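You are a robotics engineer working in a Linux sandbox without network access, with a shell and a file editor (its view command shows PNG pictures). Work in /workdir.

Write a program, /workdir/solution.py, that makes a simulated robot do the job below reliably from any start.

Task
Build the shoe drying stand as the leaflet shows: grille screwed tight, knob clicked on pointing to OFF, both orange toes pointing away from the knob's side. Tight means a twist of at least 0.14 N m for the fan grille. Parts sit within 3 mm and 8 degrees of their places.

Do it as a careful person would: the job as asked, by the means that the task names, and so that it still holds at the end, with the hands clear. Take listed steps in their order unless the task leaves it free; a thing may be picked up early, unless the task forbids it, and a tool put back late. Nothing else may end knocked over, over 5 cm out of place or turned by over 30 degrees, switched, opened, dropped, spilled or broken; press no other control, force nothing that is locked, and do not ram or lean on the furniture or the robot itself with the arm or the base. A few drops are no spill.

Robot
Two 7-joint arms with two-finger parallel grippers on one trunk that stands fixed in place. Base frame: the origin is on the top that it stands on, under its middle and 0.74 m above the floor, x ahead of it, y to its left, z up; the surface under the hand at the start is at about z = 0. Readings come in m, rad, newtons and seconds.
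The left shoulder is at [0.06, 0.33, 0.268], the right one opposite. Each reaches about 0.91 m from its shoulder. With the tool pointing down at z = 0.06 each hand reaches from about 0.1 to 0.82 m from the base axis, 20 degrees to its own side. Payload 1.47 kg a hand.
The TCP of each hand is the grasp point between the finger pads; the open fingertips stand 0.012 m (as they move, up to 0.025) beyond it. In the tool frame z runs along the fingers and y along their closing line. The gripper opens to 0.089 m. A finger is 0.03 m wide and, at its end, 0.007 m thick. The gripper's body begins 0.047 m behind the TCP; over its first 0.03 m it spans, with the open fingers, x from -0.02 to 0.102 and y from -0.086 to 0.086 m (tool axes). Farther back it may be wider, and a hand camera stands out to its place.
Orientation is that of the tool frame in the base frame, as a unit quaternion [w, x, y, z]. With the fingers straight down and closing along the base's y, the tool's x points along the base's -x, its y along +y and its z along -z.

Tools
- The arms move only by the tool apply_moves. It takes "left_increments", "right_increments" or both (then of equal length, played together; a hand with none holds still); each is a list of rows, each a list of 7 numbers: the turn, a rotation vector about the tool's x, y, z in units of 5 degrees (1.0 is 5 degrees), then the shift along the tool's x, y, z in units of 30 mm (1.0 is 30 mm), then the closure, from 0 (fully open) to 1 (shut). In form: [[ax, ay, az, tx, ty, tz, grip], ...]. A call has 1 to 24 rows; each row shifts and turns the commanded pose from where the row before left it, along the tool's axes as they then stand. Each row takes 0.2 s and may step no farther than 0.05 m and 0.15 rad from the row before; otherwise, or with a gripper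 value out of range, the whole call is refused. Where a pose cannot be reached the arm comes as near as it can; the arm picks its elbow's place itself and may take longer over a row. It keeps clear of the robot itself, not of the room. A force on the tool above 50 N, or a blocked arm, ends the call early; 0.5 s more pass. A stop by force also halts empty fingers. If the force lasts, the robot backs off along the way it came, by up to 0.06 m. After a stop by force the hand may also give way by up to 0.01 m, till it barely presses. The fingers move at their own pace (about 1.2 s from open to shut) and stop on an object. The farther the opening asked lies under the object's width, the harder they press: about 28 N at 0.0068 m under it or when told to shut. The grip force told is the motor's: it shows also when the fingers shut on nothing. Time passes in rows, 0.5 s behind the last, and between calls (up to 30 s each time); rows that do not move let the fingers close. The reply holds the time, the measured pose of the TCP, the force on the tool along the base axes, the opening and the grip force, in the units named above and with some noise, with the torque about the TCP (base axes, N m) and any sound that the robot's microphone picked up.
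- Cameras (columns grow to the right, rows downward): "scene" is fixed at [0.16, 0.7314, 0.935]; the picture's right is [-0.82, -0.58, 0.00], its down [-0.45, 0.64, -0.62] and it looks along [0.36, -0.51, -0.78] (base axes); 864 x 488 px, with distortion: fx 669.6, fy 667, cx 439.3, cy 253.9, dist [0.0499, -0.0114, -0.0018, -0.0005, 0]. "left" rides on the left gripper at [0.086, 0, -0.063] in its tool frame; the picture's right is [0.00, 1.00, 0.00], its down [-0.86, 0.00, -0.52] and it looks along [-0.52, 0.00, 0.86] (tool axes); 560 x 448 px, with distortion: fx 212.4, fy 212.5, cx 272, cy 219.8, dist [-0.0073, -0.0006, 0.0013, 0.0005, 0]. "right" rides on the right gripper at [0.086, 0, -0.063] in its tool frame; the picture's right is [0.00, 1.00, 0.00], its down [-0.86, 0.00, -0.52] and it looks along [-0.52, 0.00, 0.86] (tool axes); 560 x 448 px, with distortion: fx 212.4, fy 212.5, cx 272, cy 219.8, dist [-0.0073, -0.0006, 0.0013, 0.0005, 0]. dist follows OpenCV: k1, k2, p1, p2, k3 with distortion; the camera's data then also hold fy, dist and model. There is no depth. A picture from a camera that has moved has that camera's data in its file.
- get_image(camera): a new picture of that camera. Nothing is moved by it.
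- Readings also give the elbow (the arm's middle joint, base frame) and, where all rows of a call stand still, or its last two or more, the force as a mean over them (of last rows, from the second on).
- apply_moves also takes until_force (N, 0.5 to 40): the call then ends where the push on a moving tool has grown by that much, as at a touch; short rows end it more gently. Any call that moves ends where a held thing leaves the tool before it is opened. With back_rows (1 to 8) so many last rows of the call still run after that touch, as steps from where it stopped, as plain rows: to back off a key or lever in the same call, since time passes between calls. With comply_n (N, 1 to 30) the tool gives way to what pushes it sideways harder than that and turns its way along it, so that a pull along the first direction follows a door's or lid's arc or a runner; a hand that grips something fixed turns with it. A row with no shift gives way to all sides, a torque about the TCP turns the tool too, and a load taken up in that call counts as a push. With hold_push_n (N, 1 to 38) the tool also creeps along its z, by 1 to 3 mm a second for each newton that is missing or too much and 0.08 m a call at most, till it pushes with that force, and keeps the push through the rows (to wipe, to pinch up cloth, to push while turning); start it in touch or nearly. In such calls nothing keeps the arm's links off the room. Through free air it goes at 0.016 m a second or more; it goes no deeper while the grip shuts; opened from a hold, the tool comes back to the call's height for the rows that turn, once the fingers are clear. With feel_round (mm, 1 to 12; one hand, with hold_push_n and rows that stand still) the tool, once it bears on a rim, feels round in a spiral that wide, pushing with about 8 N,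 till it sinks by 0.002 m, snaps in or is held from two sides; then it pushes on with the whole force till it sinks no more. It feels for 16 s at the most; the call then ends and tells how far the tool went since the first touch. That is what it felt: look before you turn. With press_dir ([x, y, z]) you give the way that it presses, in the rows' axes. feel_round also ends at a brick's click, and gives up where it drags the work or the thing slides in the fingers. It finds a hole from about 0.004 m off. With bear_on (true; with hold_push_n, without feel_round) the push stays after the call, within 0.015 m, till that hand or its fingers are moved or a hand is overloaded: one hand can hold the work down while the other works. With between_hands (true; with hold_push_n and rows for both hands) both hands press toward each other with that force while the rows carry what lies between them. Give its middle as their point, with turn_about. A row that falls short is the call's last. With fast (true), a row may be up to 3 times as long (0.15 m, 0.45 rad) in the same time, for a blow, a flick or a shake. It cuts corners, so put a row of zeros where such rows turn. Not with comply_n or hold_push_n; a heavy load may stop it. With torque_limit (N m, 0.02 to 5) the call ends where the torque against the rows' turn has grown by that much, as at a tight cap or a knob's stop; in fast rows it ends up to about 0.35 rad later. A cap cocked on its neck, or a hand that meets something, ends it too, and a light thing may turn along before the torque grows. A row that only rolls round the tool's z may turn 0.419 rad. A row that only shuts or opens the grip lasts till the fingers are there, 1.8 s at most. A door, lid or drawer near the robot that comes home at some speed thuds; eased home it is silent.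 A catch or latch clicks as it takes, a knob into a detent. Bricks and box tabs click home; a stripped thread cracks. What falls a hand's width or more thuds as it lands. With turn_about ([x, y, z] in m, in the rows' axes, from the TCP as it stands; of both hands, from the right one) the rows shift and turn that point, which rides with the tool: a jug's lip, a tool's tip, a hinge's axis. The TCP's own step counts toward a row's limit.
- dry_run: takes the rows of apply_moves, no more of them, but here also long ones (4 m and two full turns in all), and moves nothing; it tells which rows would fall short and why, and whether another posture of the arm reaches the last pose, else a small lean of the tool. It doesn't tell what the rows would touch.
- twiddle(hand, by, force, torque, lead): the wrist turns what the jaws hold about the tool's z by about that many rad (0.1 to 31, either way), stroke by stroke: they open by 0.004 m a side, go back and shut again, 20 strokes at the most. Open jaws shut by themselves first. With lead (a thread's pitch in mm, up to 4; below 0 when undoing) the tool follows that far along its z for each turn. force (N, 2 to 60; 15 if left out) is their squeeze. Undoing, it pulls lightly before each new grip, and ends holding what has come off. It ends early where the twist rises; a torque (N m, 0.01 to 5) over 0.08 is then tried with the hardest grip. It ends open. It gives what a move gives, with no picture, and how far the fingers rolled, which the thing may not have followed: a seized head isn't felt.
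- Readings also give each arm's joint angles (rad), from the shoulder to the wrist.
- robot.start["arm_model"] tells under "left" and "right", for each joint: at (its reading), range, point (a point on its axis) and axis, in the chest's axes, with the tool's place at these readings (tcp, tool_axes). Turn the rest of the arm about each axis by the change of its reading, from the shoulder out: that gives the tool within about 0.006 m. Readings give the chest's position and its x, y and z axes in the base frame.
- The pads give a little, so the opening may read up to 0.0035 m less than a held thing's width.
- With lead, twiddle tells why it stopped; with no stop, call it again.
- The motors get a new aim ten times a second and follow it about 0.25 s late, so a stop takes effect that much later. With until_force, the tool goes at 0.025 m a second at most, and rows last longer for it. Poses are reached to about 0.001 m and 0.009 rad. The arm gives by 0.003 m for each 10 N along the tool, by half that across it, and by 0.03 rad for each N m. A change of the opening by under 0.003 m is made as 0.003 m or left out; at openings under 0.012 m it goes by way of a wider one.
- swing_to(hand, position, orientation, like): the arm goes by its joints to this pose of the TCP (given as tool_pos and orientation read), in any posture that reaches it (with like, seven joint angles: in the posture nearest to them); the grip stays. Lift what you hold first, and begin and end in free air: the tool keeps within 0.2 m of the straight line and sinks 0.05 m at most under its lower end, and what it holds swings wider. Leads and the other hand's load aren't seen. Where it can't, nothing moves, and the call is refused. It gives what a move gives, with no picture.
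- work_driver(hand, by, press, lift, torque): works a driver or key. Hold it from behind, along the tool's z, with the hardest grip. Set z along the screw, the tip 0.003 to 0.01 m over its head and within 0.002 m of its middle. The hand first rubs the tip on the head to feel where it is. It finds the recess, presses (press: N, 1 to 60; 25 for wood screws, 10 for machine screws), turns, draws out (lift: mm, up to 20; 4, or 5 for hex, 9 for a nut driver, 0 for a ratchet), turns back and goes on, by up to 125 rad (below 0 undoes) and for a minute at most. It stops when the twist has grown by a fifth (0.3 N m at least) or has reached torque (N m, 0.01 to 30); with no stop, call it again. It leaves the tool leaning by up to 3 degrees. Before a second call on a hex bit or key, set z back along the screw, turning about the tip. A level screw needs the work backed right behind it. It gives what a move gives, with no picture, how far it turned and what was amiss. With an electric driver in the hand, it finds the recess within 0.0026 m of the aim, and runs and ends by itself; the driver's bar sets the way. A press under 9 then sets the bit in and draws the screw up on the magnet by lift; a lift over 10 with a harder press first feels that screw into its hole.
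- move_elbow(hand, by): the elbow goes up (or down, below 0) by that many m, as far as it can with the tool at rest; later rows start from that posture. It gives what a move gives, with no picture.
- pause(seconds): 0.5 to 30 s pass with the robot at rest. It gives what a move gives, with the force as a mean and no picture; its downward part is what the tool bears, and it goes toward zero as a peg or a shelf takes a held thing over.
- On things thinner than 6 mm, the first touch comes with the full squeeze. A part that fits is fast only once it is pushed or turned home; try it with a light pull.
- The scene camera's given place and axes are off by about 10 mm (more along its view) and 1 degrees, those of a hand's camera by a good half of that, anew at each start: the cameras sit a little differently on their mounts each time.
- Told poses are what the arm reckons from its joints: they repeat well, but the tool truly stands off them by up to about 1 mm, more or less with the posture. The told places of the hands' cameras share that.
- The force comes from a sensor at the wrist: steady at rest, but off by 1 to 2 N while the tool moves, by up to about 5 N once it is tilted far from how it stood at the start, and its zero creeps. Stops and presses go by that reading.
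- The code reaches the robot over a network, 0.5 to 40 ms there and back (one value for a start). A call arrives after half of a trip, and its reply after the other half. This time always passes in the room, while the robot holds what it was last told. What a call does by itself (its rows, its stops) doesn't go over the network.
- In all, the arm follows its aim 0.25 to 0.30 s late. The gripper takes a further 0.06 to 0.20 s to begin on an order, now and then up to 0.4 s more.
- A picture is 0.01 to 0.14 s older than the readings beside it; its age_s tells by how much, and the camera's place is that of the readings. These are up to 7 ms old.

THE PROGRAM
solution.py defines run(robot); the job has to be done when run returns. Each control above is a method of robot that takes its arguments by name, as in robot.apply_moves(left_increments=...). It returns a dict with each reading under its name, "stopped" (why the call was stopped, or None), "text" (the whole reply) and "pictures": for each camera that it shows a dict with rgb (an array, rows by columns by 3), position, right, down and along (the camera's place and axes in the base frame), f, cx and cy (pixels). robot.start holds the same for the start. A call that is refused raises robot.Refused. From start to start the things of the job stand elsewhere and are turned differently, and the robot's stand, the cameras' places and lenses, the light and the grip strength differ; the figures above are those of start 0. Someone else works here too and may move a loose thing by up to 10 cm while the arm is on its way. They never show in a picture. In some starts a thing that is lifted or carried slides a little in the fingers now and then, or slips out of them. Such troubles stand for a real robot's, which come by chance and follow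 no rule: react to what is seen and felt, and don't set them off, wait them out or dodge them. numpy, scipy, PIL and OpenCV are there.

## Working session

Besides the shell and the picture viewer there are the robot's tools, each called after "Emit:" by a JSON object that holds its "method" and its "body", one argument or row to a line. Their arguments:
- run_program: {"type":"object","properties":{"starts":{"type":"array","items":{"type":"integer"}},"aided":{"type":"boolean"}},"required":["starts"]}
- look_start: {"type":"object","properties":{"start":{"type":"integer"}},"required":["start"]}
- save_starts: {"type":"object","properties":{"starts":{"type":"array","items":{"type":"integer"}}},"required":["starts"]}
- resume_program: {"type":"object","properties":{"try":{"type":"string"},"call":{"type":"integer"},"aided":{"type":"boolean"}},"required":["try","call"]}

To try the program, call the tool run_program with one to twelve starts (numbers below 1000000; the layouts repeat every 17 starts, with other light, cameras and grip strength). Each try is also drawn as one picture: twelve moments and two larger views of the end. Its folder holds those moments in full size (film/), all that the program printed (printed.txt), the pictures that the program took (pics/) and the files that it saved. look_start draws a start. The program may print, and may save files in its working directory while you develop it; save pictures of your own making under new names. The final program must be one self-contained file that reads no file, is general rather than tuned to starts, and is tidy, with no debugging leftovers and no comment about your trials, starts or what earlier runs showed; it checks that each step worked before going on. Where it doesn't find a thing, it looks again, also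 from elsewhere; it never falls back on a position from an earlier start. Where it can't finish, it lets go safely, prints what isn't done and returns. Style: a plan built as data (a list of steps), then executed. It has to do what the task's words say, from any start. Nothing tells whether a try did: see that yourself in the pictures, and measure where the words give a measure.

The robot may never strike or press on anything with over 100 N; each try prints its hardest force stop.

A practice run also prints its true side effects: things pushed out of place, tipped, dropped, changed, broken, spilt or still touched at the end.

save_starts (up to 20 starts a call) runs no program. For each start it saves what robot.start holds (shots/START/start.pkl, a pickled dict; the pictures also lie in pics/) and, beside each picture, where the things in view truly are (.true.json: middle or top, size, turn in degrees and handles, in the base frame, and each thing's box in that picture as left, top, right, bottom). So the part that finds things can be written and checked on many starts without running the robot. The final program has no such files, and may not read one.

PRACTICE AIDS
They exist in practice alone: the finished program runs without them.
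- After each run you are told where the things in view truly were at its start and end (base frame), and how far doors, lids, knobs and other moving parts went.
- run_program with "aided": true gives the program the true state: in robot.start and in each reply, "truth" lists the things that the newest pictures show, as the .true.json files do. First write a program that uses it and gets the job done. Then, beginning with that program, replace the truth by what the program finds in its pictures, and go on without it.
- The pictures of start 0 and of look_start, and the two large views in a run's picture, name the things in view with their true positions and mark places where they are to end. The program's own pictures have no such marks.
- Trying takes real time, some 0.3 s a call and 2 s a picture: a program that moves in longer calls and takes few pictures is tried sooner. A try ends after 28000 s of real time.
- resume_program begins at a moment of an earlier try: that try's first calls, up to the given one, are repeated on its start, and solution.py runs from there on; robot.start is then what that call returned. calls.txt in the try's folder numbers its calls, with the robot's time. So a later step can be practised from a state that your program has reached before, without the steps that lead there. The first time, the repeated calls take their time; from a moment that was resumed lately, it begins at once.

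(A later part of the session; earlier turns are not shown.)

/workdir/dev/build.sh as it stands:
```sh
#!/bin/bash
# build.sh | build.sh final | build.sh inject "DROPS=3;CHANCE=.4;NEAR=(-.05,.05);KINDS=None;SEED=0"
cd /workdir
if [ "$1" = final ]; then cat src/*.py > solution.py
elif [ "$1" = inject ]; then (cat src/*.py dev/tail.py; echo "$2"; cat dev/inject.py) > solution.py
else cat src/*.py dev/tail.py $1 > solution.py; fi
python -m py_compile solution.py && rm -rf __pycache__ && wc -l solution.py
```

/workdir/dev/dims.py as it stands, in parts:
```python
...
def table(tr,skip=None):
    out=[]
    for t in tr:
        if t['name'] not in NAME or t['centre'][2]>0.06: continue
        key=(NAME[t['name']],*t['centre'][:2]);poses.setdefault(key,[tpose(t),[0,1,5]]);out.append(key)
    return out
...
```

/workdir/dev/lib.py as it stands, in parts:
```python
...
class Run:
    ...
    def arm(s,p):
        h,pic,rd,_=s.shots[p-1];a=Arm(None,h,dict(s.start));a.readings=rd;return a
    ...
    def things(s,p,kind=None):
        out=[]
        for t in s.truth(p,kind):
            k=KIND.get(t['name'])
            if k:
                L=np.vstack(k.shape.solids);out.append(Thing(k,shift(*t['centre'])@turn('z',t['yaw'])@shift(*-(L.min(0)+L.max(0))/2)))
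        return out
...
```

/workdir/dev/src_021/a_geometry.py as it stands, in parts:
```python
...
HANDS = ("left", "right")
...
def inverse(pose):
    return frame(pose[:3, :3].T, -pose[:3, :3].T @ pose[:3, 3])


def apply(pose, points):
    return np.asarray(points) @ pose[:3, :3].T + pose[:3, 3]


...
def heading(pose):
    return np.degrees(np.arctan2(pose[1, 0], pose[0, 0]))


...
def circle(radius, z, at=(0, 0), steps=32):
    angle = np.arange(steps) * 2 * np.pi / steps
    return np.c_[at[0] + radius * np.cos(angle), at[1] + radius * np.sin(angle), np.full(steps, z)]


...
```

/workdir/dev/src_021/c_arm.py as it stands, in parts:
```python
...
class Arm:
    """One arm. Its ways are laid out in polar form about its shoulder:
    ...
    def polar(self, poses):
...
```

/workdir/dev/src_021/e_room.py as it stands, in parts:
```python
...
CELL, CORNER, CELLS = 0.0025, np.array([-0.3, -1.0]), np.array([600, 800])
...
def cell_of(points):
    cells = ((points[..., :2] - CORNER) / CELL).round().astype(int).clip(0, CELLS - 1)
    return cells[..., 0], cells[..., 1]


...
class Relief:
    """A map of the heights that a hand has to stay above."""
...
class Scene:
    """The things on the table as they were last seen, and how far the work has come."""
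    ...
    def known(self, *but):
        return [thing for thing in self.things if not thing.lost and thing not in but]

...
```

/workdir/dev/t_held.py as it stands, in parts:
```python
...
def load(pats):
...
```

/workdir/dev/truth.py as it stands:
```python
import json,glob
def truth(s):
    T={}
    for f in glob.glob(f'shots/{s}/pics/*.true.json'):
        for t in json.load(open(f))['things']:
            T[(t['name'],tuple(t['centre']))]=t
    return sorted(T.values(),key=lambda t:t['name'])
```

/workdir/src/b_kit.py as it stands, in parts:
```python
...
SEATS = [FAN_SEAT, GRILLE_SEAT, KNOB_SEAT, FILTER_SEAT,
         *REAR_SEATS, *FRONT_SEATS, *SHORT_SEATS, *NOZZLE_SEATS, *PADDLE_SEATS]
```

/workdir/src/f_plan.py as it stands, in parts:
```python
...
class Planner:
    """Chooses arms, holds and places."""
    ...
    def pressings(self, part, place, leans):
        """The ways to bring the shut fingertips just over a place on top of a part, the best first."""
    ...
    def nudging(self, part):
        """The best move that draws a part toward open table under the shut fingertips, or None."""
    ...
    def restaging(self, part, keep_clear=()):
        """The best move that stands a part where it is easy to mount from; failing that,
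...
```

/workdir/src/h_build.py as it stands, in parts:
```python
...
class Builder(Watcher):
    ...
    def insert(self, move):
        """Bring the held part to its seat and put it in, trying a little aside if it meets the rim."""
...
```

```bash
cd /workdir && cat dev/lib.py | head -60; dev/build.sh; cat > dev/t2.py <<'EOF'
import sys;sys.path.insert(0,'/workdir/dev')
from lib import *
run=sys.argv[1]
R=Run(run);U=pickle.load(open(R.d+'/updates.pkl','rb'))[-1];arms=[Arm(None,h,dict(R.start)) for h in HANDS];sc=Scene(arms)
for t,(p,l) in zip(sc.things,U['after']): t.pose,t.lost=p,l
sc.seated={SEATS[i]:sc.things[j] for i,j in U['seated']};sc.table=np.unpackbits(U['table']).reshape(CELLS);P=Planner(arms,sc)
for part in [t for t in sc.loose if not t.upright]:
    print(part.kind.name,part.middle,'in base',apply(inverse(sc.base.pose),part.middle),part.top, 'base',sc.base.middle,heading(sc.base.pose))
    print((inverse(sc.base.pose)@part.pose).round(2))
    for t in sc.known(part):
        if np.linalg.norm(t.middle-part.middle)<.2: print('  ',t.kind.name,apply(inverse(sc.base.pose),t.middle).round(3))
    H=P.pressings(part,part.middle,(0,-20,-40,-55,25));print(len(H),[(h.arm.hand,h.arm.polar(h.tool).round(2),round(h.cost,1)) for h in H[:4]])
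    obstacles=sc.obstacles(part);relief=Relief(obstacles);shares=np.linspace(.2,1,5)
    for offset in [*circle(0.08, 0, steps=16), *circle(0.04, 0, steps=16)]:
        points = apply(part.pose, part.kind.shape.inner) + (offset * shares[:, None])[:, None]
        cells = cell_of(points)
        print(offset.round(2),(points[..., 2] + 0.006 > relief.heights[cells][..., 0]).all(), sc.table[cells].all())
EOF
python dev/t2.py 022_start2
```

```text
import sys,glob,pickle,json,time,os;sys.path.insert(0,'/workdir/dev')
import u
from truth import truth
for _f in sorted(glob.glob('/workdir/src/*.py')): exec(compile(open(_f).read(),_f,'exec'))
np.set_printoptions(suppress=True,precision=2,linewidth=170)
KIND={'drying stand base':BASE,'long air duct':LONG_DUCT,'short air duct':SHORT_DUCT,'shoe nozzle':NOZZLE,'glove paddle':PADDLE,'odor filter':FILTER,'timer knob':KNOB,'fan grille':GRILLE,'fan wheel':FAN}
def true_things(s):
    return [Thing(KIND[t['name']],shift(*t['centre'][:2])@turn('z',t['yaw'])@shift(0,-0.0145 if t['name']=='shoe nozzle' else 0)) for t in truth(s%17)]
def start_of(s):
    d=glob.glob(f'/workdir/runs/01[012]_start{s}')[0];st=pickle.load(open(d+'/log.pkl','rb'))[0]['start']
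    st['pictures']={h:json.load(open(d+f'/pics/000_{h}.json')) for h in HANDS};return st
def load_survey(s,mounts=None):
    d=glob.glob(f'/workdir/runs/01[012]_start{s}')[0];L=pickle.load(open(d+'/log.pkl','rb'));st=start_of(s)
    fs=[f for f in sorted(glob.glob(d+'/pics/*.png')) if not f.split('/')[-1].startswith('000') and 'scene' not in f]
    C={h:Camera(mounts[h].copy() if mounts else np.eye(4)) for h in HANDS};V=[]
    for f,l in zip(fs,[l for l in L if l['tag']=='view']):
        V.append(View({**l['pic'],'rgb':cv2.imread(f)[:,:,::-1]},Arm(None,l['hand'],{**st,**l['read']}),C[l['hand']]))
    for c in C.values(): c.table_colour=np.median(np.vstack([v.rgb[:220:4,::4].reshape(-1,3) for v in V if v.camera is c]),0)
    return V
def draw(v,things,z=2,g=0.8):
    im=cv2.resize(u.gam(v.rgb.clip(0,255),g),None,fx=z,fy=z,interpolation=cv2.INTER_CUBIC)
    for t in things:
        o,w,p,_=v.evidence(t,things,3)
        for q,oo,ww in zip(v.project(p)[0],o,w): cv2.circle(im,tuple(int(x) for x in (q+.5)*z),1 if z>1 else 0,(0,255,0) if abs(oo)<1 and ww>.1 else (255,0,0),-1)
    return im
def perr(a,b):
    p=a.kind.period;return np.r_[(a.pose[:2,3]-b.pose[:2,3])*1000,wrap(heading(a.pose)-heading(b.pose),p) if p else 0]
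class Run:
    def __init__(s,d):
        s.d=d=glob.glob(f'/workdir/runs/{d}*')[0];s.start,s.L=pickle.load(open(d+'/rec.pkl','rb'))
        s.cams={h:Camera(*c) for h,c in pickle.load(open(d+'/cams.pkl','rb')).items()}
        s.files=[f for f in sorted(glob.glob(d+'/pics/*.png'),key=lambda f:int(f.split('/')[-1].split('_')[0])) if not f.split('/')[-1].startswith('000')]
        s.shots=[];rd=dict(s.start);pics=rd['pictures']
        for n,kw,r in s.L:
            if isinstance(r,str): continue
            rd={**rd,**r}
            if n=='get_image': s.shots.append((kw['camera'],r['pictures'][kw['camera']],{**rd,'pictures':pics},r.get('truth')))
    def arm(s,p):
        h,pic,rd,_=s.shots[p-1];a=Arm(None,h,dict(s.start));a.readings=rd;return a
    def view(s,p):
        h,pic,rd,_=s.shots[p-1]
        return View({**pic,'rgb':cv2.imread(s.files[p-1])[:,:,::-1]},s.arm(p),s.cams[h])
    def truth(s,p,kind=None): return [t for t in s.shots[p-1][3] if kind is None or KIND.get(t['name']) is kind]
    def things(s,p,kind=None):
        out=[]
        for t in s.truth(p,kind):
            k=KIND.get(t['name'])
            if k:
                L=np.vstack(k.shape.solids);out.append(Thing(k,shift(*t['centre'])@turn('z',t['yaw'])@shift(*-(L.min(0)+L.max(0))/2)))
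        return out
def crop(v,t,r=40,z=6,others=(),g=.8):
    c=v.project(t.middle)[0];x0,y0=np.clip(c.astype(int)-r,0,np.array(v.size)-2*r)
    im=cv2.resize(u.gam(v.rgb[y0:y0+2*r,x0:x0+2*r],g),None,fx=z,fy=z,interpolation=cv2.INTER_CUBIC)
    for q in v.project(v.contour(t,list(others),1.5)[0])[0]: cv2.circle(im,tuple(int(x) for x in (q-[x0,y0]+.5)*z),1,(0,255,0),-1)
    return im
def nearest(R,p,kind):
    a=R.arm(p);T=R.things(p,kind);return min(T,key=lambda t:np.linalg.norm((t.middle-a.pose[:3,3])*[1,1,.3])) if T else None
2229 solution.py
filter [ 0.59 -0.22  0.01] in base [ 0.19 -0.    0.01] 0.012000000000000004 base [ 0.59 -0.03  0.04] -89.06563225137023
[[-0.   -0.99 -0.12  0.19]
 [ 0.   -0.12  0.99 -0.02]
 [-1.    0.    0.    0.01]
 [ 0.    0.    0.    1.  ]]
   base [0.   0.   0.04]
   nozzle [ 0.24 -0.03  0.03]
   knob [ 0.07 -0.04  0.06]
   long duct [0.21 0.06 0.05]
10 [('right', array([  0.54,  12.01,   0.05,  -0.  , -20.  ,  -0.01]), np.float64(1.4)), ('right', array([  0.54,  12.  ,   0.04,   0.  ,  -0.  , 120.  ]), np.float64(1.5)), ('left', array([  0.77, -46.01,   0.05,  -0.  , -20.  ,  -0.01]), np.float64(1.5)), ('left', array([  0.76, -46.44,   0.05,   0.29, -40.  , -29.58]), np.float64(1.8))]
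[0.08 0.   0.  ] False True
[0.07 0.03 0.  ] False True
[0.06 0.06 0.  ] False True
[0.03 0.07 0.  ] False True
[0.   0.08 0.  ] False True
[-0.03  0.07  0.  ] False True
[-0.06  0.06  0.  ] False True
[-0.07  0.03  0.  ] False True
[-0.08  0.    0.  ] False True
[-0.07 -0.03  0.  ] False True
[-0.06 -0.06  0.  ] False True
[-0.03 -0.07  0.  ] False True
[-0.   -0.08  0.  ] False True
[ 0.03 -0.07  0.  ] False True
[ 0.06 -0.06  0.  ] False True
[ 0.07 -0.03  0.  ] False True
[0.04 0.   0.  ] False True
[0.04 0.02 0.  ] False True
[0.03 0.03 0.  ] False True
[0.02 0.04 0.  ] False True
[0.   0.04 0.  ] False True
[-0.02  0.04  0.  ] False True
[-0.03  0.03  0.  ] False True
[-0.04  0.02  0.  ] False True
[-0.04  0.    0.  ] False True
[-0.04 -0.02  0.  ] False True
[-0.03 -0.03  0.  ] False True
[-0.02 -0.04  0.  ] False True
[-0.   -0.04  0.  ] False True
[ 0.02 -0.04  0.  ] True True
[ 0.03 -0.03  0.  ] False True
[ 0.04 -0.02  0.  ] False True
```

```bash
cd /workdir && cat >> dev/t2.py <<'EOF'
    for t in sc.loose:
        if t is not part and np.linalg.norm(t.middle-part.middle)<.12:
            t.lost=True
            n=P.nudging(part);print('without',t.kind.name,n and (n.hold.arm.hand,n.hold.arm.polar(n.hold.tool),(n.goal-part.pose)[:2,3],round(n.cost,1)), P.restaging(part) is not None)
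EOF
python dev/t2.py 022_start2 | tail -3; sed -n '/### DROP/,$p' runs/022_start2/trace.txt | grep -E "DROP|TROUBLE|found|lost|TAKE|SETDOWN|INSERT|NUDGE|gauge " | cut -c1-150 | head -30
```

```text
[ 0.04 -0.02  0.  ] False True
without nozzle ('right', array([  0.54,  11.14,   0.05,   0.3 , -20.  , -59.13]), array([-0.06, -0.06]), np.float64(3.1)) False
without long duct ('right', array([  0.54,  11.14,   0.05,   0.3 , -20.  , -59.13]), array([ 0.03, -0.07]), np.float64(2.4)) True
### DROP filter at [0.153 0.038 0.171]
!!! TROUBLE #199 p42 injected
   U0 found nozzle in base [ 0.241 -0.03   0.029] tilt 0 sup 0.75 err=[-0.3  0.3  0.1] yaw=-0.1 tilt=0
   U0 found filter in base [ 0.19  -0.     0.006] tilt 90 sup 0.77 err=[-0.5 -0.6  0. ] yaw=-90.0 tilt=90
   U0 found long duct in base [0.215 0.058 0.048] tilt 0 sup 0.57 err=[-0.4 -0.4  0.4] yaw=-5.1 tilt=0
TAKE #209 t=340.0 nozzle right [  0.5    8.52   0.06  -9.77  -2.14 -77.61] cost 0.5
  SETDOWN [  0.41  42.06   0.06  -2.12  -9.67 -12.05]
    regauge p49 sup=0.79  err=[-1.2 -1.2  0.4] yaw=-0.1 tilt=0
TAKE #229 t=382.2 long duct right [ 0.59  8.59  0.08 -0.   -0.   52.26] cost 0.0
  SETDOWN [ 0.45 57.73  0.08  0.24 -0.27  2.27]
    regauge p53 sup=0.72  err=[ 0.4 -0.6  0.4] yaw=-0.1 tilt=0
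!!! TROUBLE #248 p54 there is no way to take the filter
!!! TROUBLE #248 p54 there is no way to take the filter
!!! TROUBLE #248 p54 there is no way to take the filter
!!! TROUBLE #248 p54 there is no way to take the filter
!!! TROUBLE #248 p54 there is no way to take the filter
!!! TROUBLE #248 p54 there is no way to take the filter
!!! TROUBLE #248 p54 there is no way to take the filter
```

```bash
cd /workdir && dev/build.sh inject "DROPS=3;CHANCE=.3;NEAR=(-.05,.10);KINDS=None;SEED=1"
```

```text
2266 solution.py
```

Emit:
{"method": "run_program", "body": {
  "starts": [1,2,3,4,6,7],
  "aided": true
}}

```text
start 1: the program ran to its end; ended at 3075 s after 1959 calls; force stops 0; side effects: none; picture: runs/023_start1/film.png
truly, at the start (base frame, m): drying stand base middle [0.564, -0.054, 0.039], turned -91.0 degrees; long air duct middle [0.597, 0.277, 0.048], turned -13.0 degrees; long air duct middle [0.329, -0.096, 0.048], turned 147.0 degrees; long air duct middle [0.607, 0.366, 0.048], turned -63.0 degrees; long air duct middle [0.613, -0.374, 0.048], turned 39.0 degrees; short air duct middle [0.52, 0.186, 0.036], turned -15.0 degrees; shoe nozzle middle [0.383, 0.008, 0.029], turned 1.0 degrees; glove paddle middle [0.507, 0.296, 0.04], turned -89.0 degrees; short air duct middle [0.431, -0.462, 0.036], turned -151.0 degrees; shoe nozzle middle [0.39, -0.25, 0.029], turned -86.0 degrees; glove paddle middle [0.654, -0.284, 0.04], turned 70.0 degrees; fan wheel middle [0.756, -0.114, 0.017], turned 122.0 degrees; odor filter middle [0.621, 0.184, 0.023], turned 147.0 degrees; fan grille middle [0.406, 0.266, 0.011], turned 110.0 degrees; timer knob middle [0.501, -0.356, 0.009], turned 128.0 degrees
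truly, at the end (base frame, m): drying stand base middle [0.564, -0.054, 0.039], turned -91.0 degrees; long air duct middle [0.611, 0.008, 0.1], turned -91.0 degrees; long air duct middle [0.609, -0.117, 0.1], turned 89.0 degrees; long air duct middle [0.527, 0.077, 0.1], turned -91.0 degrees; long air duct middle [0.521, -0.183, 0.1], turned -1.0 degrees; short air duct middle [0.611, 0.008, 0.168], turned -1.0 degrees; shoe nozzle middle [0.326, -0.075, 0.029], turned -60.0 degrees; glove paddle middle [0.507, 0.296, 0.04], turned -89.0 degrees; short air duct middle [0.609, -0.117, 0.168], turned -91.0 degrees; shoe nozzle middle [0.4, 0.2, 0.029], turned -120.0 degrees; glove paddle middle [0.654, -0.284, 0.04], turned 70.0 degrees; fan wheel middle [0.532, -0.053, 0.069], turned 113.0 degrees; odor filter middle [0.529, 0.019, 0.075], turned 89.0 degrees; fan grille middle [0.532, -0.053, 0.082], turned 18.0 degrees; timer knob middle [0.518, -0.123, 0.061], turned -95.0 degrees
drop fan wheel: Trouble at 'put the fan wheel on its pin': injected
Trouble at 'set the grille on the housing': the base is not where it was
Trouble at 'have both hands free': the base is not where it was
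drop knob: Trouble at 'set the knob on its shaft': injected
Trouble at 'set the knob on its shaft': the knob does not go in
Trouble at 'set the knob on its shaft': the knob does not go in
Trouble at 'set the knob on its shaft': the knob does not go in
Trouble at 'set the knob on its shaft': the knob does not go in
drop knob: Trouble at 'set the knob on its shaft': injected
Trouble at 'put the nozzles on the short ducts, toes away from the knob's side': the nozzle does not go in
Trouble at 'put the nozzles on the short ducts, toes away from the knob's side': the right arm stopped in row 2 (right hand): the force on the tool changed by as much as was asked
Trouble at 'put the nozzles on the short ducts, toes away from the knob's side': the base is not where it was
Trouble at 'put the nozzles on the short ducts, toes away from the knob's side': the right arm stopped in row 3 (right hand): the force on the tool changed by as much as was asked
Trouble at 'put the nozzles on the short ducts, toes away from the knob's side': the nozzle can't be brought to its seat
Trouble at 'put the nozzles on the short ducts, toes away from the knob's side': the nozzle can't be brought to its seat
Trouble at 'put the nozzles on the short ducts, toes away from the knob's side': the nozzle can't be brought to its seat
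Trouble at 'put the nozzles on the short ducts, toes away from the knob's side': the nozzle can't be brought to its seat
Not done: put the nozzles on the short ducts, toes away from the knob's side; put the paddles on the front long ducts; check the stand; take the hands away
CHECK worst 353.6 mm 31 deg; knob [-0.2  0.2 -0. ] yaw -4 tilt 0; nozzle [-189.1 -228.6 -187.1] yaw -29 tilt 0; nozzle [ -36.8 -297.8 -187.1] yaw 31 tilt 0; paddle [-219.   -23.1 -132. ] yaw 2 tilt 0; paddle [  98.4  134.  -132. ] yaw -19 tilt 0
elbow 0.25 t=3075 cpu 368s calls 1958 pics 359

start 2: the program ran to its end; ended at 1379 s after 794 calls; force stops 0; side effects: none; picture: runs/023_start2/film.png
truly, at the start (base frame, m): drying stand base middle [0.606, -0.025, 0.039], turned -88.0 degrees; long air duct middle [0.565, 0.358, 0.048], turned 48.0 degrees; long air duct middle [0.778, -0.128, 0.048], turned -165.0 degrees; long air duct middle [0.337, 0.296, 0.048], turned 44.0 degrees; long air duct middle [0.642, -0.24, 0.048], turned -127.0 degrees; short air duct middle [0.728, 0.25, 0.036], turned -154.0 degrees; shoe nozzle middle [0.615, 0.244, 0.029], turned -100.0 degrees; glove paddle middle [0.389, 0.148, 0.04], turned 16.0 degrees; short air duct middle [0.703, -0.413, 0.036], turned -41.0 degrees; shoe nozzle middle [0.563, -0.267, 0.029], turned -166.0 degrees; glove paddle middle [0.36, -0.326, 0.04], turned 77.0 degrees; fan wheel middle [0.442, 0.069, 0.017], turned -108.0 degrees; odor filter middle [0.626, -0.339, 0.023], turned -105.0 degrees; fan grille middle [0.288, -0.074, 0.011], turned 149.0 degrees; timer knob middle [0.47, -0.05, 0.009], turned 98.0 degrees
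truly, at the end (base frame, m): drying stand base middle [0.584, -0.027, 0.039], turned -89.0 degrees; long air duct middle [0.542, 0.103, 0.1], turned 91.0 degrees; long air duct middle [0.546, -0.157, 0.1], turned -179.0 degrees; long air duct middle [0.629, 0.036, 0.1], turned 91.0 degrees; long air duct middle [0.631, -0.088, 0.1], turned -179.0 degrees; short air duct middle [0.629, 0.036, 0.168], turned -89.0 degrees; shoe nozzle middle [0.644, 0.036, 0.216], turned -89.0 degrees; glove paddle middle [0.542, 0.103, 0.172], turned -89.0 degrees; short air duct middle [0.632, -0.088, 0.168], turned 1.0 degrees; shoe nozzle middle [0.646, -0.089, 0.216], turned -89.0 degrees; glove paddle middle [0.545, -0.157, 0.172], turned 91.0 degrees; fan wheel middle [0.552, -0.028, 0.069], turned -116.0 degrees; odor filter middle [0.548, 0.045, 0.075], turned -89.0 degrees; fan grille middle [0.552, -0.027, 0.082], turned -18.0 degrees; timer knob middle [0.54, -0.097, 0.061], turned -90.0 degrees
drop grille: Trouble at 'set the grille on the housing': injected
drop grille: Trouble at 'set the grille on the housing': injected
drop knob: Trouble at 'set the knob on its shaft': injected
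Trouble at 'put the nozzles on the short ducts, toes away from the knob's side': the nozzle does not go in
Trouble at 'put the nozzles on the short ducts, toes away from the knob's side': the right arm stopped in row 1 (right hand): the force on the tool changed by as much as was asked
Trouble at 'put the nozzles on the short ducts, toes away from the knob's side': the base is not where it was
The stand is built.
CHECK worst 1.4 mm 1 deg
elbow 0.34 t=1379 cpu 196s calls 793 pics 154

start 3: the program ran to its end; ended at 460 s after 230 calls; force stops 0; side effects: none; picture: runs/023_start3/film.png
truly, at the start (base frame, m): drying stand base middle [0.49, 0.05, 0.039], turned -90.0 degrees; long air duct middle [0.66, -0.021, 0.048], turned -147.0 degrees; long air duct middle [0.471, -0.164, 0.048], turned -87.0 degrees; long air duct middle [0.351, 0.2, 0.048], turned 124.0 degrees; long air duct middle [0.346, -0.033, 0.048], turned 80.0 degrees; short air duct middle [0.305, 0.325, 0.036], turned -13.0 degrees; shoe nozzle middle [0.222, 0.135, 0.029], turned -157.0 degrees; glove paddle middle [0.551, 0.44, 0.04], turned -171.0 degrees; short air duct middle [0.467, -0.25, 0.036], turned 173.0 degrees; shoe nozzle middle [0.72, -0.14, 0.029], turned -26.0 degrees; glove paddle middle [0.617, -0.131, 0.04], turned -151.0 degrees; fan wheel middle [0.326, 0.397, 0.017], turned -64.0 degrees; odor filter middle [0.256, -0.195, 0.023], turned 58.0 degrees; fan grille middle [0.445, 0.356, 0.011], turned 115.0 degrees; timer knob middle [0.324, -0.307, 0.009], turned 16.0 degrees
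truly, at the end (base frame, m): drying stand base middle [0.49, 0.05, 0.039], turned -90.0 degrees; long air duct middle [0.66, -0.021, 0.048], turned -147.0 degrees; long air duct middle [0.471, -0.164, 0.048], turned -87.0 degrees; long air duct middle [0.351, 0.2, 0.048], turned 124.0 degrees; long air duct middle [0.346, -0.033, 0.048], turned 80.0 degrees; short air duct middle [0.305, 0.325, 0.036], turned -13.0 degrees; shoe nozzle middle [0.222, 0.135, 0.029], turned -157.0 degrees; glove paddle middle [0.551, 0.44, 0.04], turned -171.0 degrees; short air duct middle [0.467, -0.25, 0.036], turned 173.0 degrees; shoe nozzle middle [0.72, -0.14, 0.029], turned -26.0 degrees; glove paddle middle [0.617, -0.131, 0.04], turned -151.0 degrees; fan wheel middle [0.481, 0.228, 0.016], turned -92.0 degrees; odor filter middle [0.256, -0.195, 0.023], turned 58.0 degrees; fan grille middle [0.447, 0.361, 0.011], turned 117.0 degrees; timer knob middle [0.324, -0.307, 0.009], turned 16.0 degrees
drop fan wheel: Trouble at 'put the fan wheel on its pin': injected
Trouble at 'put the fan wheel on its pin': the base is not where it was
drop fan wheel: Trouble at 'put the fan wheel on its pin': injected
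Trouble at 'lay out the parts that are hard to get at': there is no way to take the fan wheel
Trouble at 'lay out the parts that are hard to get at': there is no way to take the fan wheel
Trouble at 'lay out the parts that are hard to get at': there is no way to take the fan wheel
Trouble at 'lay out the parts that are hard to get at': there is no way to take the fan wheel
Trouble at 'lay out the parts that are hard to get at': there is no way to take the fan wheel
Trouble at 'lay out the parts that are hard to get at': there is no way to take the fan wheel
Trouble at 'lay out the parts that are hard to get at': there is no way to take the fan wheel
Trouble at 'lay out the parts that are hard to get at': there is no way to take the fan wheel
Not done: lay out the parts that are hard to get at; put the fan wheel on its pin; set the grille on the housing; screw the grille tight; set the knob on its shaft; point the knob to OFF; click the knob on; see that the knob still points to OFF; put the filter in its slot; put the long ducts on the base; put the short ducts on the rear long ducts; put the nozzles on the short ducts, toes away from the knob's side; put the paddles on the front long ducts; check the stand; take the hands away
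CHECK worst 377.4 mm 127 deg; fan wheel [-178.    23.   -53.1] yaw 0 tilt 127; grille [-311.   -11.   -71.1] yaw 0 tilt 0; knob [ 287. -121.  -52.] yaw 106 tilt 0; filter [ 317. -198.  -52.] yaw -32 tilt 0; rear long duct [133.  124.  -52.4] yaw 33 tilt 0; rear long duct [  9.  124.  -52.4] yaw 33 tilt 0; front long duct [-20.  -99.  -52.4] yaw 34 tilt 0; front long duct [ 84.   21.  -52.4] yaw 3 tilt 0; short duct [-213.  -231.  -131.9] yaw -13 tilt 0; short duct [ 238.   -69.  -131.9] yaw -7 tilt 0; nozzle [ 252.   169.8 -187.1] yaw 64 tilt 0; nozzle [ 128.   169.8 -187.1] yaw 64 tilt 0; paddle [-260.  101. -132.] yaw -81 tilt 0; paddle [  51.  167. -132.] yaw -61 tilt 0
elbow 0.36 t=460 cpu 106s calls 229 pics 71

start 4: the program ran to its end; ended at 1685 s after 904 calls; force stops 0; side effects: none; picture: runs/023_start4/film.png
truly, at the start (base frame, m): drying stand base middle [0.748, -0.189, 0.039], turned -132.0 degrees; long air duct middle [0.319, 0.074, 0.048], turned -1.0 degrees; long air duct middle [0.5, 0.046, 0.048], turned 155.0 degrees; long air duct middle [0.507, 0.223, 0.048], turned -5.0 degrees; long air duct middle [0.423, -0.169, 0.048], turned 132.0 degrees; short air duct middle [0.443, 0.096, 0.036], turned -177.0 degrees; shoe nozzle middle [0.54, 0.363, 0.029], turned -93.0 degrees; glove paddle middle [0.701, 0.189, 0.04], turned -128.0 degrees; short air duct middle [0.466, -0.361, 0.036], turned 124.0 degrees; shoe nozzle middle [0.516, -0.025, 0.029], turned 119.0 degrees; glove paddle middle [0.502, -0.178, 0.04], turned 5.0 degrees; fan wheel middle [0.356, -0.053, 0.017], turned 5.0 degrees; odor filter middle [0.42, -0.293, 0.023], turned -125.0 degrees; fan grille middle [0.324, -0.14, 0.011], turned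 107.0 degrees; timer knob middle [0.464, 0.152, 0.009], turned 52.0 degrees
truly, at the end (base frame, m): drying stand base middle [0.608, -0.185, 0.039], turned -121.0 degrees; long air duct middle [0.615, -0.262, 0.1], turned -121.0 degrees; long air duct middle [0.679, -0.156, 0.1], turned 149.0 degrees; long air duct middle [0.64, -0.053, 0.1], turned -31.0 degrees; long air duct middle [0.506, -0.275, 0.1], turned 59.0 degrees; short air duct middle [0.615, -0.262, 0.168], turned 59.0 degrees; shoe nozzle middle [0.69, -0.163, 0.216], turned -122.0 degrees; glove paddle middle [0.64, -0.053, 0.172], turned -121.0 degrees; short air duct middle [0.678, -0.156, 0.168], turned -121.0 degrees; shoe nozzle middle [0.626, -0.269, 0.216], turned -121.0 degrees; glove paddle middle [0.505, -0.275, 0.172], turned 58.0 degrees; odor filter middle [0.614, -0.105, 0.075], turned -121.0 degrees; fan grille middle [0.58, -0.168, 0.082], turned 156.0 degrees; timer knob middle [0.533, -0.221, 0.061], turned -121.0 degrees
drop grille: Trouble at 'set the grille on the housing': injected
Trouble at 'set the grille on the housing': the left arm would be in the robot's own way
drop grille: Trouble at 'set the grille on the housing': injected
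Trouble at 'put the nozzles on the short ducts, toes away from the knob's side': the right arm stopped in row 1 (right hand): the force on the tool changed by as much as was asked
drop nozzle: Trouble at 'put the nozzles on the short ducts, toes away from the knob's side': injected
The stand is built.
CHECK worst 1.9 mm 1 deg
elbow 0.36 t=1686 cpu 372s calls 903 pics 197

start 6: the program ran to its end; ended at 1409 s after 805 calls; force stops 0; side effects: none; picture: runs/023_start6/film.png
truly, at the start (base frame, m): drying stand base middle [0.612, 0.025, 0.039], turned -93.0 degrees; long air duct middle [0.504, 0.296, 0.048], turned 66.0 degrees; long air duct middle [0.779, -0.304, 0.048], turned 145.0 degrees; long air duct middle [0.356, 0.315, 0.048], turned 51.0 degrees; long air duct middle [0.859, -0.156, 0.048], turned -134.0 degrees; short air duct middle [0.453, 0.364, 0.036], turned 159.0 degrees; shoe nozzle middle [0.476, 0.153, 0.029], turned 21.0 degrees; glove paddle middle [0.655, 0.343, 0.04], turned 175.0 degrees; short air duct middle [0.807, -0.033, 0.036], turned 153.0 degrees; shoe nozzle middle [0.409, -0.225, 0.029], turned -82.0 degrees; glove paddle middle [0.683, -0.198, 0.04], turned -154.0 degrees; fan wheel middle [0.759, 0.142, 0.017], turned 41.0 degrees; odor filter middle [0.59, -0.288, 0.023], turned 122.0 degrees; fan grille middle [0.405, 0.03, 0.011], turned 74.0 degrees; timer knob middle [0.414, -0.09, 0.009], turned 171.0 degrees
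truly, at the end (base frame, m): drying stand base middle [0.59, 0.017, 0.039], turned -92.0 degrees; long air duct middle [0.554, 0.148, 0.1], turned 88.0 degrees; long air duct middle [0.545, -0.112, 0.1], turned 178.0 degrees; long air duct middle [0.633, -0.047, 0.1], turned 88.0 degrees; long air duct middle [0.638, 0.077, 0.1], turned -92.0 degrees; short air duct middle [0.637, 0.077, 0.168], turned 178.0 degrees; shoe nozzle middle [0.651, 0.077, 0.216], turned -92.0 degrees; glove paddle middle [0.545, -0.112, 0.172], turned -92.0 degrees; short air duct middle [0.633, -0.047, 0.168], turned 178.0 degrees; shoe nozzle middle [0.648, -0.048, 0.216], turned -92.0 degrees; glove paddle middle [0.553, 0.149, 0.172], turned -91.0 degrees; fan wheel middle [0.557, 0.018, 0.069], turned 1.0 degrees; odor filter middle [0.557, 0.09, 0.075], turned 88.0 degrees; fan grille middle [0.558, 0.018, 0.082], turned 124.0 degrees; timer knob middle [0.542, -0.052, 0.061], turned -92.0 degrees
drop fan wheel: Trouble at 'put the fan wheel on its pin': injected
Trouble at 'put the paddles on the front long ducts': the left arm stopped in row 1 (left hand): the force on the tool changed by as much as was asked
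Trouble at 'put the paddles on the front long ducts': the right arm stopped in row 1 (right hand): the held thing left the tool
Trouble at 'put the paddles on the front long ducts': the right arm stopped in row 4 (right hand): the held thing left the tool
drop paddle: Trouble at 'put the paddles on the front long ducts': injected
The stand is built.
CHECK worst 1.7 mm 1 deg
elbow 0.31 t=1409 cpu 203s calls 804 pics 169

start 7: the program ran to its end; ended at 1498 s after 817 calls; force stops 0; side effects: none; picture: runs/023_start7/film.png
truly, at the start (base frame, m): drying stand base middle [0.455, -0.272, 0.039], turned 118.0 degrees; long air duct middle [0.383, 0.067, 0.048], turned 146.0 degrees; long air duct middle [0.275, -0.424, 0.048], turned 133.0 degrees; long air duct middle [0.712, 0.194, 0.048], turned -57.0 degrees; long air duct middle [0.149, -0.22, 0.048], turned 171.0 degrees; short air duct middle [0.614, 0.122, 0.036], turned -82.0 degrees; shoe nozzle middle [0.587, -0.107, 0.029], turned -144.0 degrees; glove paddle middle [0.398, -0.005, 0.04], turned -117.0 degrees; short air duct middle [0.238, -0.305, 0.036], turned 139.0 degrees; shoe nozzle middle [0.198, -0.116, 0.029], turned -123.0 degrees; glove paddle middle [0.268, -0.064, 0.04], turned 28.0 degrees; fan wheel middle [0.633, 0.041, 0.017], turned 13.0 degrees; odor filter middle [0.5, 0.052, 0.023], turned 42.0 degrees; fan grille middle [0.292, 0.101, 0.011], turned 132.0 degrees; timer knob middle [0.168, -0.389, 0.009], turned 2.0 degrees
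truly, at the end (base frame, m): drying stand base middle [0.457, -0.271, 0.039], turned 118.0 degrees; long air duct middle [0.446, -0.347, 0.1], turned -152.0 degrees; long air duct middle [0.386, -0.239, 0.1], turned -151.0 degrees; long air duct middle [0.43, -0.138, 0.1], turned -62.0 degrees; long air duct middle [0.553, -0.367, 0.1], turned -152.0 degrees; short air duct middle [0.386, -0.239, 0.168], turned -151.0 degrees; shoe nozzle middle [0.433, -0.354, 0.216], turned 118.0 degrees; glove paddle middle [0.43, -0.138, 0.172], turned -62.0 degrees; short air duct middle [0.446, -0.347, 0.168], turned -152.0 degrees; shoe nozzle middle [0.373, -0.245, 0.216], turned 119.0 degrees; glove paddle middle [0.551, 0.001, 0.04], turned 30.0 degrees; odor filter middle [0.522, -0.318, 0.075], turned 119.0 degrees; fan grille middle [0.485, -0.256, 0.082], turned 120.0 degrees; timer knob middle [0.463, -0.188, 0.061], turned 120.0 degrees; succulent middle [0.198, -0.735, 0.053], turned -155.0 degrees
Trouble at 'put the fan wheel on its pin': the fingers did not shut rightly on the fan wheel
drop knob: Trouble at 'set the knob on its shaft': injected
drop knob: Trouble at 'set the knob on its shaft': injected
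drop rear long duct: Trouble at 'put the long ducts on the base': injected
Trouble at 'put the paddles on the front long ducts': the right arm stopped in row 1 (right hand): the force on the tool changed by as much as was asked
Trouble at 'put the paddles on the front long ducts': the right arm stopped in row 4 (right hand): the force on the tool changed by as much as was asked
Trouble at 'point the knob to OFF': there is no way to get at the knob
Trouble at 'point the knob to OFF': there is no way to get at the knob
Trouble at 'point the knob to OFF': there is no way to get at the knob
Trouble at 'point the knob to OFF': there is no way to get at the knob
Trouble at 'point the knob to OFF': there is no way to get at the knob
Trouble at 'point the knob to OFF': there is no way to get at the knob
Trouble at 'point the knob to OFF': there is no way to get at the knob
Trouble at 'point the knob to OFF': there is no way to get at the knob
Not done: point the knob to OFF; click the knob on; see that the knob still points to OFF; put the filter in its slot; put the long ducts on the base; put the short ducts on the rear long ducts; put the nozzles on the short ducts, toes away from the knob's side; put the paddles on the front long ducts; check the stand; take the hands away
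CHECK worst 260.1 mm 2 deg; fan wheel unseen; paddle [260.1   1.4  -0. ] yaw 0 tilt 0
elbow 0.37 t=1498 cpu 234s calls 816 pics 166
```

```bash
cd /workdir && grep -n -B14 -A6 "TROUBLE.*stopped in row" runs/023_start7/trace.txt | cut -c1-190 | head -90
```

```text
196-    #723 l {'hold_push_n': 21, 'comply_n': 2} z=0.2104 F=[-1.8, 1.7, 21.0] M=[0.02, 0.07, 0.02] w=0.016
197-    gauge paddle p148 2.7 sup=0.84 err=[-1.  -0.2  0.4] yaw=-0.6 tilt=0
198-  PRESS paddle
199-      refit base p149 n1 0.33/218 err=[-0.6 -3.2 -1.6] yaw=0.9 tilt=0
200-    #736 r {'until_force': 4} z=0.2363 F=[0.7, 0.0, -0.4] M=[-0.02, 0.11, 0.02] w=0.0 force
201-    #737 r {'hold_push_n': 22, 'comply_n': 4} z=0.2362 F=[-2.4, -1.0, 21.9] M=[-0.11, 0.3, 0.05] w=0.0
202-    #738 r {'hold_push_n': 30, 'comply_n': 4} z=0.2362 F=[-2.7, -1.5, 29.5] M=[-0.03, 0.22, 0.03] w=0.0
203-    #739 r {'hold_push_n': 38, 'comply_n': 4} z=0.2359 F=[-1.5, -1.0, 37.4] M=[-0.06, 0.24, 0.03] w=0.0
204-    gauge paddle p150 3.4 sup=0.74 err=[ 0.5 -0.3  1.1] yaw=1.0 tilt=0
205-TAKE #742 t=1333.7 paddle right [  0.34  52.01   0.07  -0.     0.   -23.88] cost 0.0
206-    held p152 w=0.016 err=[-0.1 -0.3 -0. ] yaw=0.2 tilt=0 grip [-0.5  0.3 71.6]
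207-  INSERT paddle [  0.49  -4.18   0.2    2.44   9.1  122.46] home z=0.2009
208-    regauge p153 sup=0.83 SLID [-0.6  0.3 -1.5  0.   0.4 -0. ] err=[0.9 0.4 0.9] yaw=0.0 tilt=9
209-    #758 r {'until_force': 6} z=0.2227 F=[0.0, 0.5, 0.8] M=[-0.06, 0.16, 0.02] w=0.016 force
210:!!! TROUBLE #758 p153 the right arm stopped in row 1 (right hand): the force on the tool changed by as much as was asked
211-  SETDOWN [ 0.59 33.99  0.07  0.28  0.07 -3.99]
212-    regauge p154 sup=0.81  err=[-0.2 -0.5  1.8] yaw=0.3 tilt=0
213-    #764 r {'until_force': 3} z=0.0717 F=[0.6, -0.3, 0.0] M=[0.05, 0.08, 0.02] w=0.016 force
214-LOOK AT [ 0.55 -0.    0.04]
215-   U9 found paddle in base [ 0.191 -0.212  0.038] tilt 0 sup 0.78 err=[ 0.6  0.2 -0. ] yaw=-0.7 tilt=0
216-TAKE #775 t=1380.3 paddle right [ 0.59 33.95  0.07 -0.    0.   -4.65] cost 0.0
217-    held p160 w=0.016 err=[-0.6  0.1 -0. ] yaw=-0.5 tilt=0 grip [-0.2  0.5 71.4]
218-  INSERT paddle [  0.5   -4.09   0.2  -11.28  11.68 123.44] home z=0.1953
219-    regauge p161 sup=0.79 SLID [-0.1 -0.  -1.7  0.   0.4 -0. ] err=[1.1 0.1 1.2] yaw=-0.3 tilt=17
220-      refit base p161 n1 0.14/73 err=[-0.  -5.9 -4.5] yaw=1.3 tilt=0
221-    #789 r {'until_force': 6} z=0.2237 F=[0.4, 0.2, -0.3] M=[-0.06, 0.09, -0.01] w=0.016 force
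222:!!! TROUBLE #789 p161 the right arm stopped in row 4 (right hand): the force on the tool changed by as much as was asked
223-  SETDOWN [ 0.59 33.98  0.07  0.28  0.41 -3.98]
224-    regauge p162 sup=0.82 SLID [-0.1  0.   4.4 -0.   1.4  0. ] err=[-0.7 -0.7  0.6] yaw=-0.5 tilt=1
225-    #795 r {'until_force': 3} z=0.0754 F=[0.4, -0.1, 0.1] M=[0.02, 0.03, 0.03] w=0.016 force
226-LOOK AT [0.55 0.   0.04]
227-      refit base p166 n4 0.24/430 err=[ -1.6  -3.8 -12. ] yaw=3.8 tilt=0
228-      refit base p166 n4 0.22/443 err=[ -1.9   3.3 -12. ] yaw=3.4 tilt=0
```

```bash
cd /workdir && grep -n -B10 -A4 "TROUBLE.*stopped in row" runs/023_start6/trace.txt | cut -c1-190 | head -70
```

```text
125-    held p93 w=0.034 err=[-1.3 -0.4  0.1] yaw=-0.0 tilt=0 grip [ 2.5  0.2 50.6]
126-  INSERT nozzle [   0.63  -23.53    0.24   -2.29   -1.7  -158.42] home z=0.2373
127-    regauge p94 sup=0.85 SLID [-0.1  0.3  4.7 -0.   3.  -0. ] err=[0.3 0.4 0.1] yaw=-0.2 tilt=4
128-    #484 l {'hold_push_n': 14, 'comply_n': 2} z=0.2419 F=[-1.4, 0.6, 13.0] M=[0.09, 0.14, -0.01] w=0.034
129-    gauge nozzle p95 1.8 sup=0.89 err=[ 0.5  0.3 -0.5] yaw=0.5 tilt=0
130-TAKE #488 t=750.4 paddle left [ 0.59  1.23  0.07 -0.    0.   -5.74] cost 0.0
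131-    held p97 w=0.0158 err=[-0.4 -0.6  0. ] yaw=0.4 tilt=0 grip [-0.1  0.2 71.8]
132-  INSERT paddle [  0.53 -20.21   0.2   -3.55  -7.78 -71.94] home z=0.2015
133-    regauge p98 sup=0.83 SLID [-0.4  0.3 -1.1  0.   0.4  0. ] err=[-0.4 -0.   0.6] yaw=0.2 tilt=8
134-    #504 l {'until_force': 6} z=0.2229 F=[0.1, -0.5, 0.0] M=[0.05, 0.04, 0.01] w=0.0158 force
135:!!! TROUBLE #504 p98 the left arm stopped in row 1 (left hand): the force on the tool changed by as much as was asked
136-  SETDOWN [  0.38 -32.98   0.07   0.1    0.31   2.98]
137-    regauge p99 sup=0.86  err=[-0.3 -0.2  0.9] yaw=0.1 tilt=1
138-    #510 l {'until_force': 3} z=0.0717 F=[-0.8, -0.4, 0.0] M=[0.07, -0.09, 0.0] w=0.0158 force
139-LOOK AT [0.38 0.12 0.04]
--
146-     -> [0.175, -0.047, 0.002, 1.658, 0.0, 1.531, -2.089] [   0.46  -10.03    0.38    0.      0.   -119.66]
147-LOOK AT [0.37 0.12 0.  ]
148-   U2 found paddle in base [-0.101 -0.218  0.04 ] tilt 0 sup 0.85 err=[-1.  -0.1 -0. ] yaw=0.1 tilt=0
149-TAKE #572 t=889.2 paddle right [ 0.64 11.98  0.07 -0.   -0.   13.27] cost 0.0
150-  SWING right [-1.325, 0.422, 1.826, 1.635, -0.417, 1.62, -1.761]
151-     -> [0.113, -0.04, 0.059, 1.648, 0.003, 1.539, -2.096] [  0.46   9.99   0.38   0.04   0.25 119.96]
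152-    held p123 w=0.0158 err=[ 0.5  0.  -0. ] yaw=-0.2 tilt=0 grip [-0.3  0.2 72. ]
153-  INSERT paddle [ 0.53 24.19  0.2   0.39  0.12 63.98] home z=0.2040
154-    #588 r {} z=0.2437 F=[-0.5, 0.4, -0.9] M=[-0.08, -0.05, 0.0] w=0.0112 heard: thud
155-    #589 r {} z=0.2442 F=[0.0, 0.5, -0.3] M=[-0.08, 0.01, -0.01] w=0.0 the held thing left the tool
156:!!! TROUBLE #589 p123 the right arm stopped in row 1 (right hand): the held thing left the tool
157-LOOK AT [ 0.68 -0.19  0.24]
158-   U3 found paddle in base [0.191 0.135 0.023] tilt 80 sup 0.78 err=[-0.8  0.4 -0.5] yaw=-0.5 tilt=80
159-TAKE #601 t=954.7 paddle right [  0.55  55.31   0.07  -0.     0.   -85.2 ] cost 0.1
160-    held p129 w=0.0158 err=[-1.3 -0.1 -0. ] yaw=0.2 tilt=0 grip [-0.1  0.2 72.6]
161-  INSERT paddle [ 0.53 24.25  0.2  -0.2   0.16 63.91] home z=0.2046
162-    #614 r {} z=0.244 F=[-0.2, 0.2, 0.0] M=[-0.06, -0.01, -0.02] w=0.0 the held thing left the tool
163:!!! TROUBLE #614 p129 the right arm stopped in row 4 (right hand): the held thing left the tool
164-LOOK AT [0.38 0.12 0.24]
165-   U4 found paddle in base [-0.099 -0.218  0.04 ] tilt 0 sup 0.83 err=[-0.8 -0.2 -0. ] yaw=0.0 tilt=0
166-TAKE #626 t=1014.2 paddle right [  0.55  55.17   0.07  -0.     0.   -85.17] cost 0.1
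167-    held p135 w=0.0158 err=[-0.  -0.7 -0. ] yaw=0.1 tilt=0 grip [ 0.   0.2 71.4]
```

```bash
cd /workdir && cat > dev/t3.py <<'EOF'
import pickle,numpy as np,sys
for r in sys.argv[1:]:
    U=pickle.load(open(f'runs/{r}/updates.pkl','rb'))
    print(r,[f"{abs(u['after'][0][0][:3,:3].T@u['after'][0][0][:3,:3]-np.eye(3)).max():.0e}" for u in U][:30])
EOF
python dev/t3.py 023_start7 023_start6 023_start1; grep -n "TROUBLE\|DROP\|SETDOWN\|NUDGE" runs/023_start1/trace.txt | head -24 | cut -c1-140
```

```text
023_start7 ['1e-15', '1e-15', '1e-15', '1e-15', '3e-13', '3e-13', '6e-10', '5e-08', '5e-08', '8e-02', '9e-16']
023_start6 ['9e-15', '6e-02', '2e-15', '2e-15', '2e-15', '2e-14', '2e-14', '2e-14', '2e-14']
023_start1 ['1e-15', '3e-14', '9e-13', '9e-13', '9e-13', '8e-11', '8e-02', '2e-01', '9e-01']
4:  SETDOWN [ 0.38 60.09  0.05  1.4  -9.96  8.27]
11:### DROP fan wheel at [-0.029 -0.1    0.166]
12:!!! TROUBLE #71 p20 injected
28:!!! TROUBLE #119 p31 the base is not where it was
29:  SETDOWN [  0.36 -29.72   0.03   0.13  -0.22  -4.15]
32:!!! TROUBLE #128 p33 the base is not where it was
56:### DROP knob at [ 0.168 -0.035  0.149]
57:!!! TROUBLE #192 p46 injected
64:  SETDOWN [ 0.4  61.88  0.04  0.33  9.99 -1.88]
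71:  SETDOWN [  0.37 -57.5    0.02 -53.22 -27.7  -62.5 ]
101:!!! TROUBLE #328 p65 the knob does not go in
102:  SETDOWN [ 0.38 60.11  0.03  0.72 -2.09  3.98]
130:!!! TROUBLE #410 p70 the knob does not go in
131:  SETDOWN [  0.38 -60.07   0.03   0.11   0.03 -31.87]
159:!!! TROUBLE #487 p75 the knob does not go in
160:  SETDOWN [  0.38  60.1    0.03   0.13  -0.1  -13.03]
188:!!! TROUBLE #567 p80 the knob does not go in
189:  SETDOWN [  0.38 -60.06   0.03   0.06   0.1  -28.45]
196:### DROP knob at [ 0.016 -0.115  0.149]
197:!!! TROUBLE #593 p84 injected
275:!!! TROUBLE #862 p125 the nozzle does not go in
276:  SETDOWN [ 0.34 35.47  0.05  0.26  0.2  -5.47]
284:!!! TROUBLE #886 p130 the right arm stopped in row 2 (right hand): the force on the tool changed by as much as was asked
285:  SETDOWN [ 0.56 56.72  0.05 -0.16 -0.2   3.28]
```

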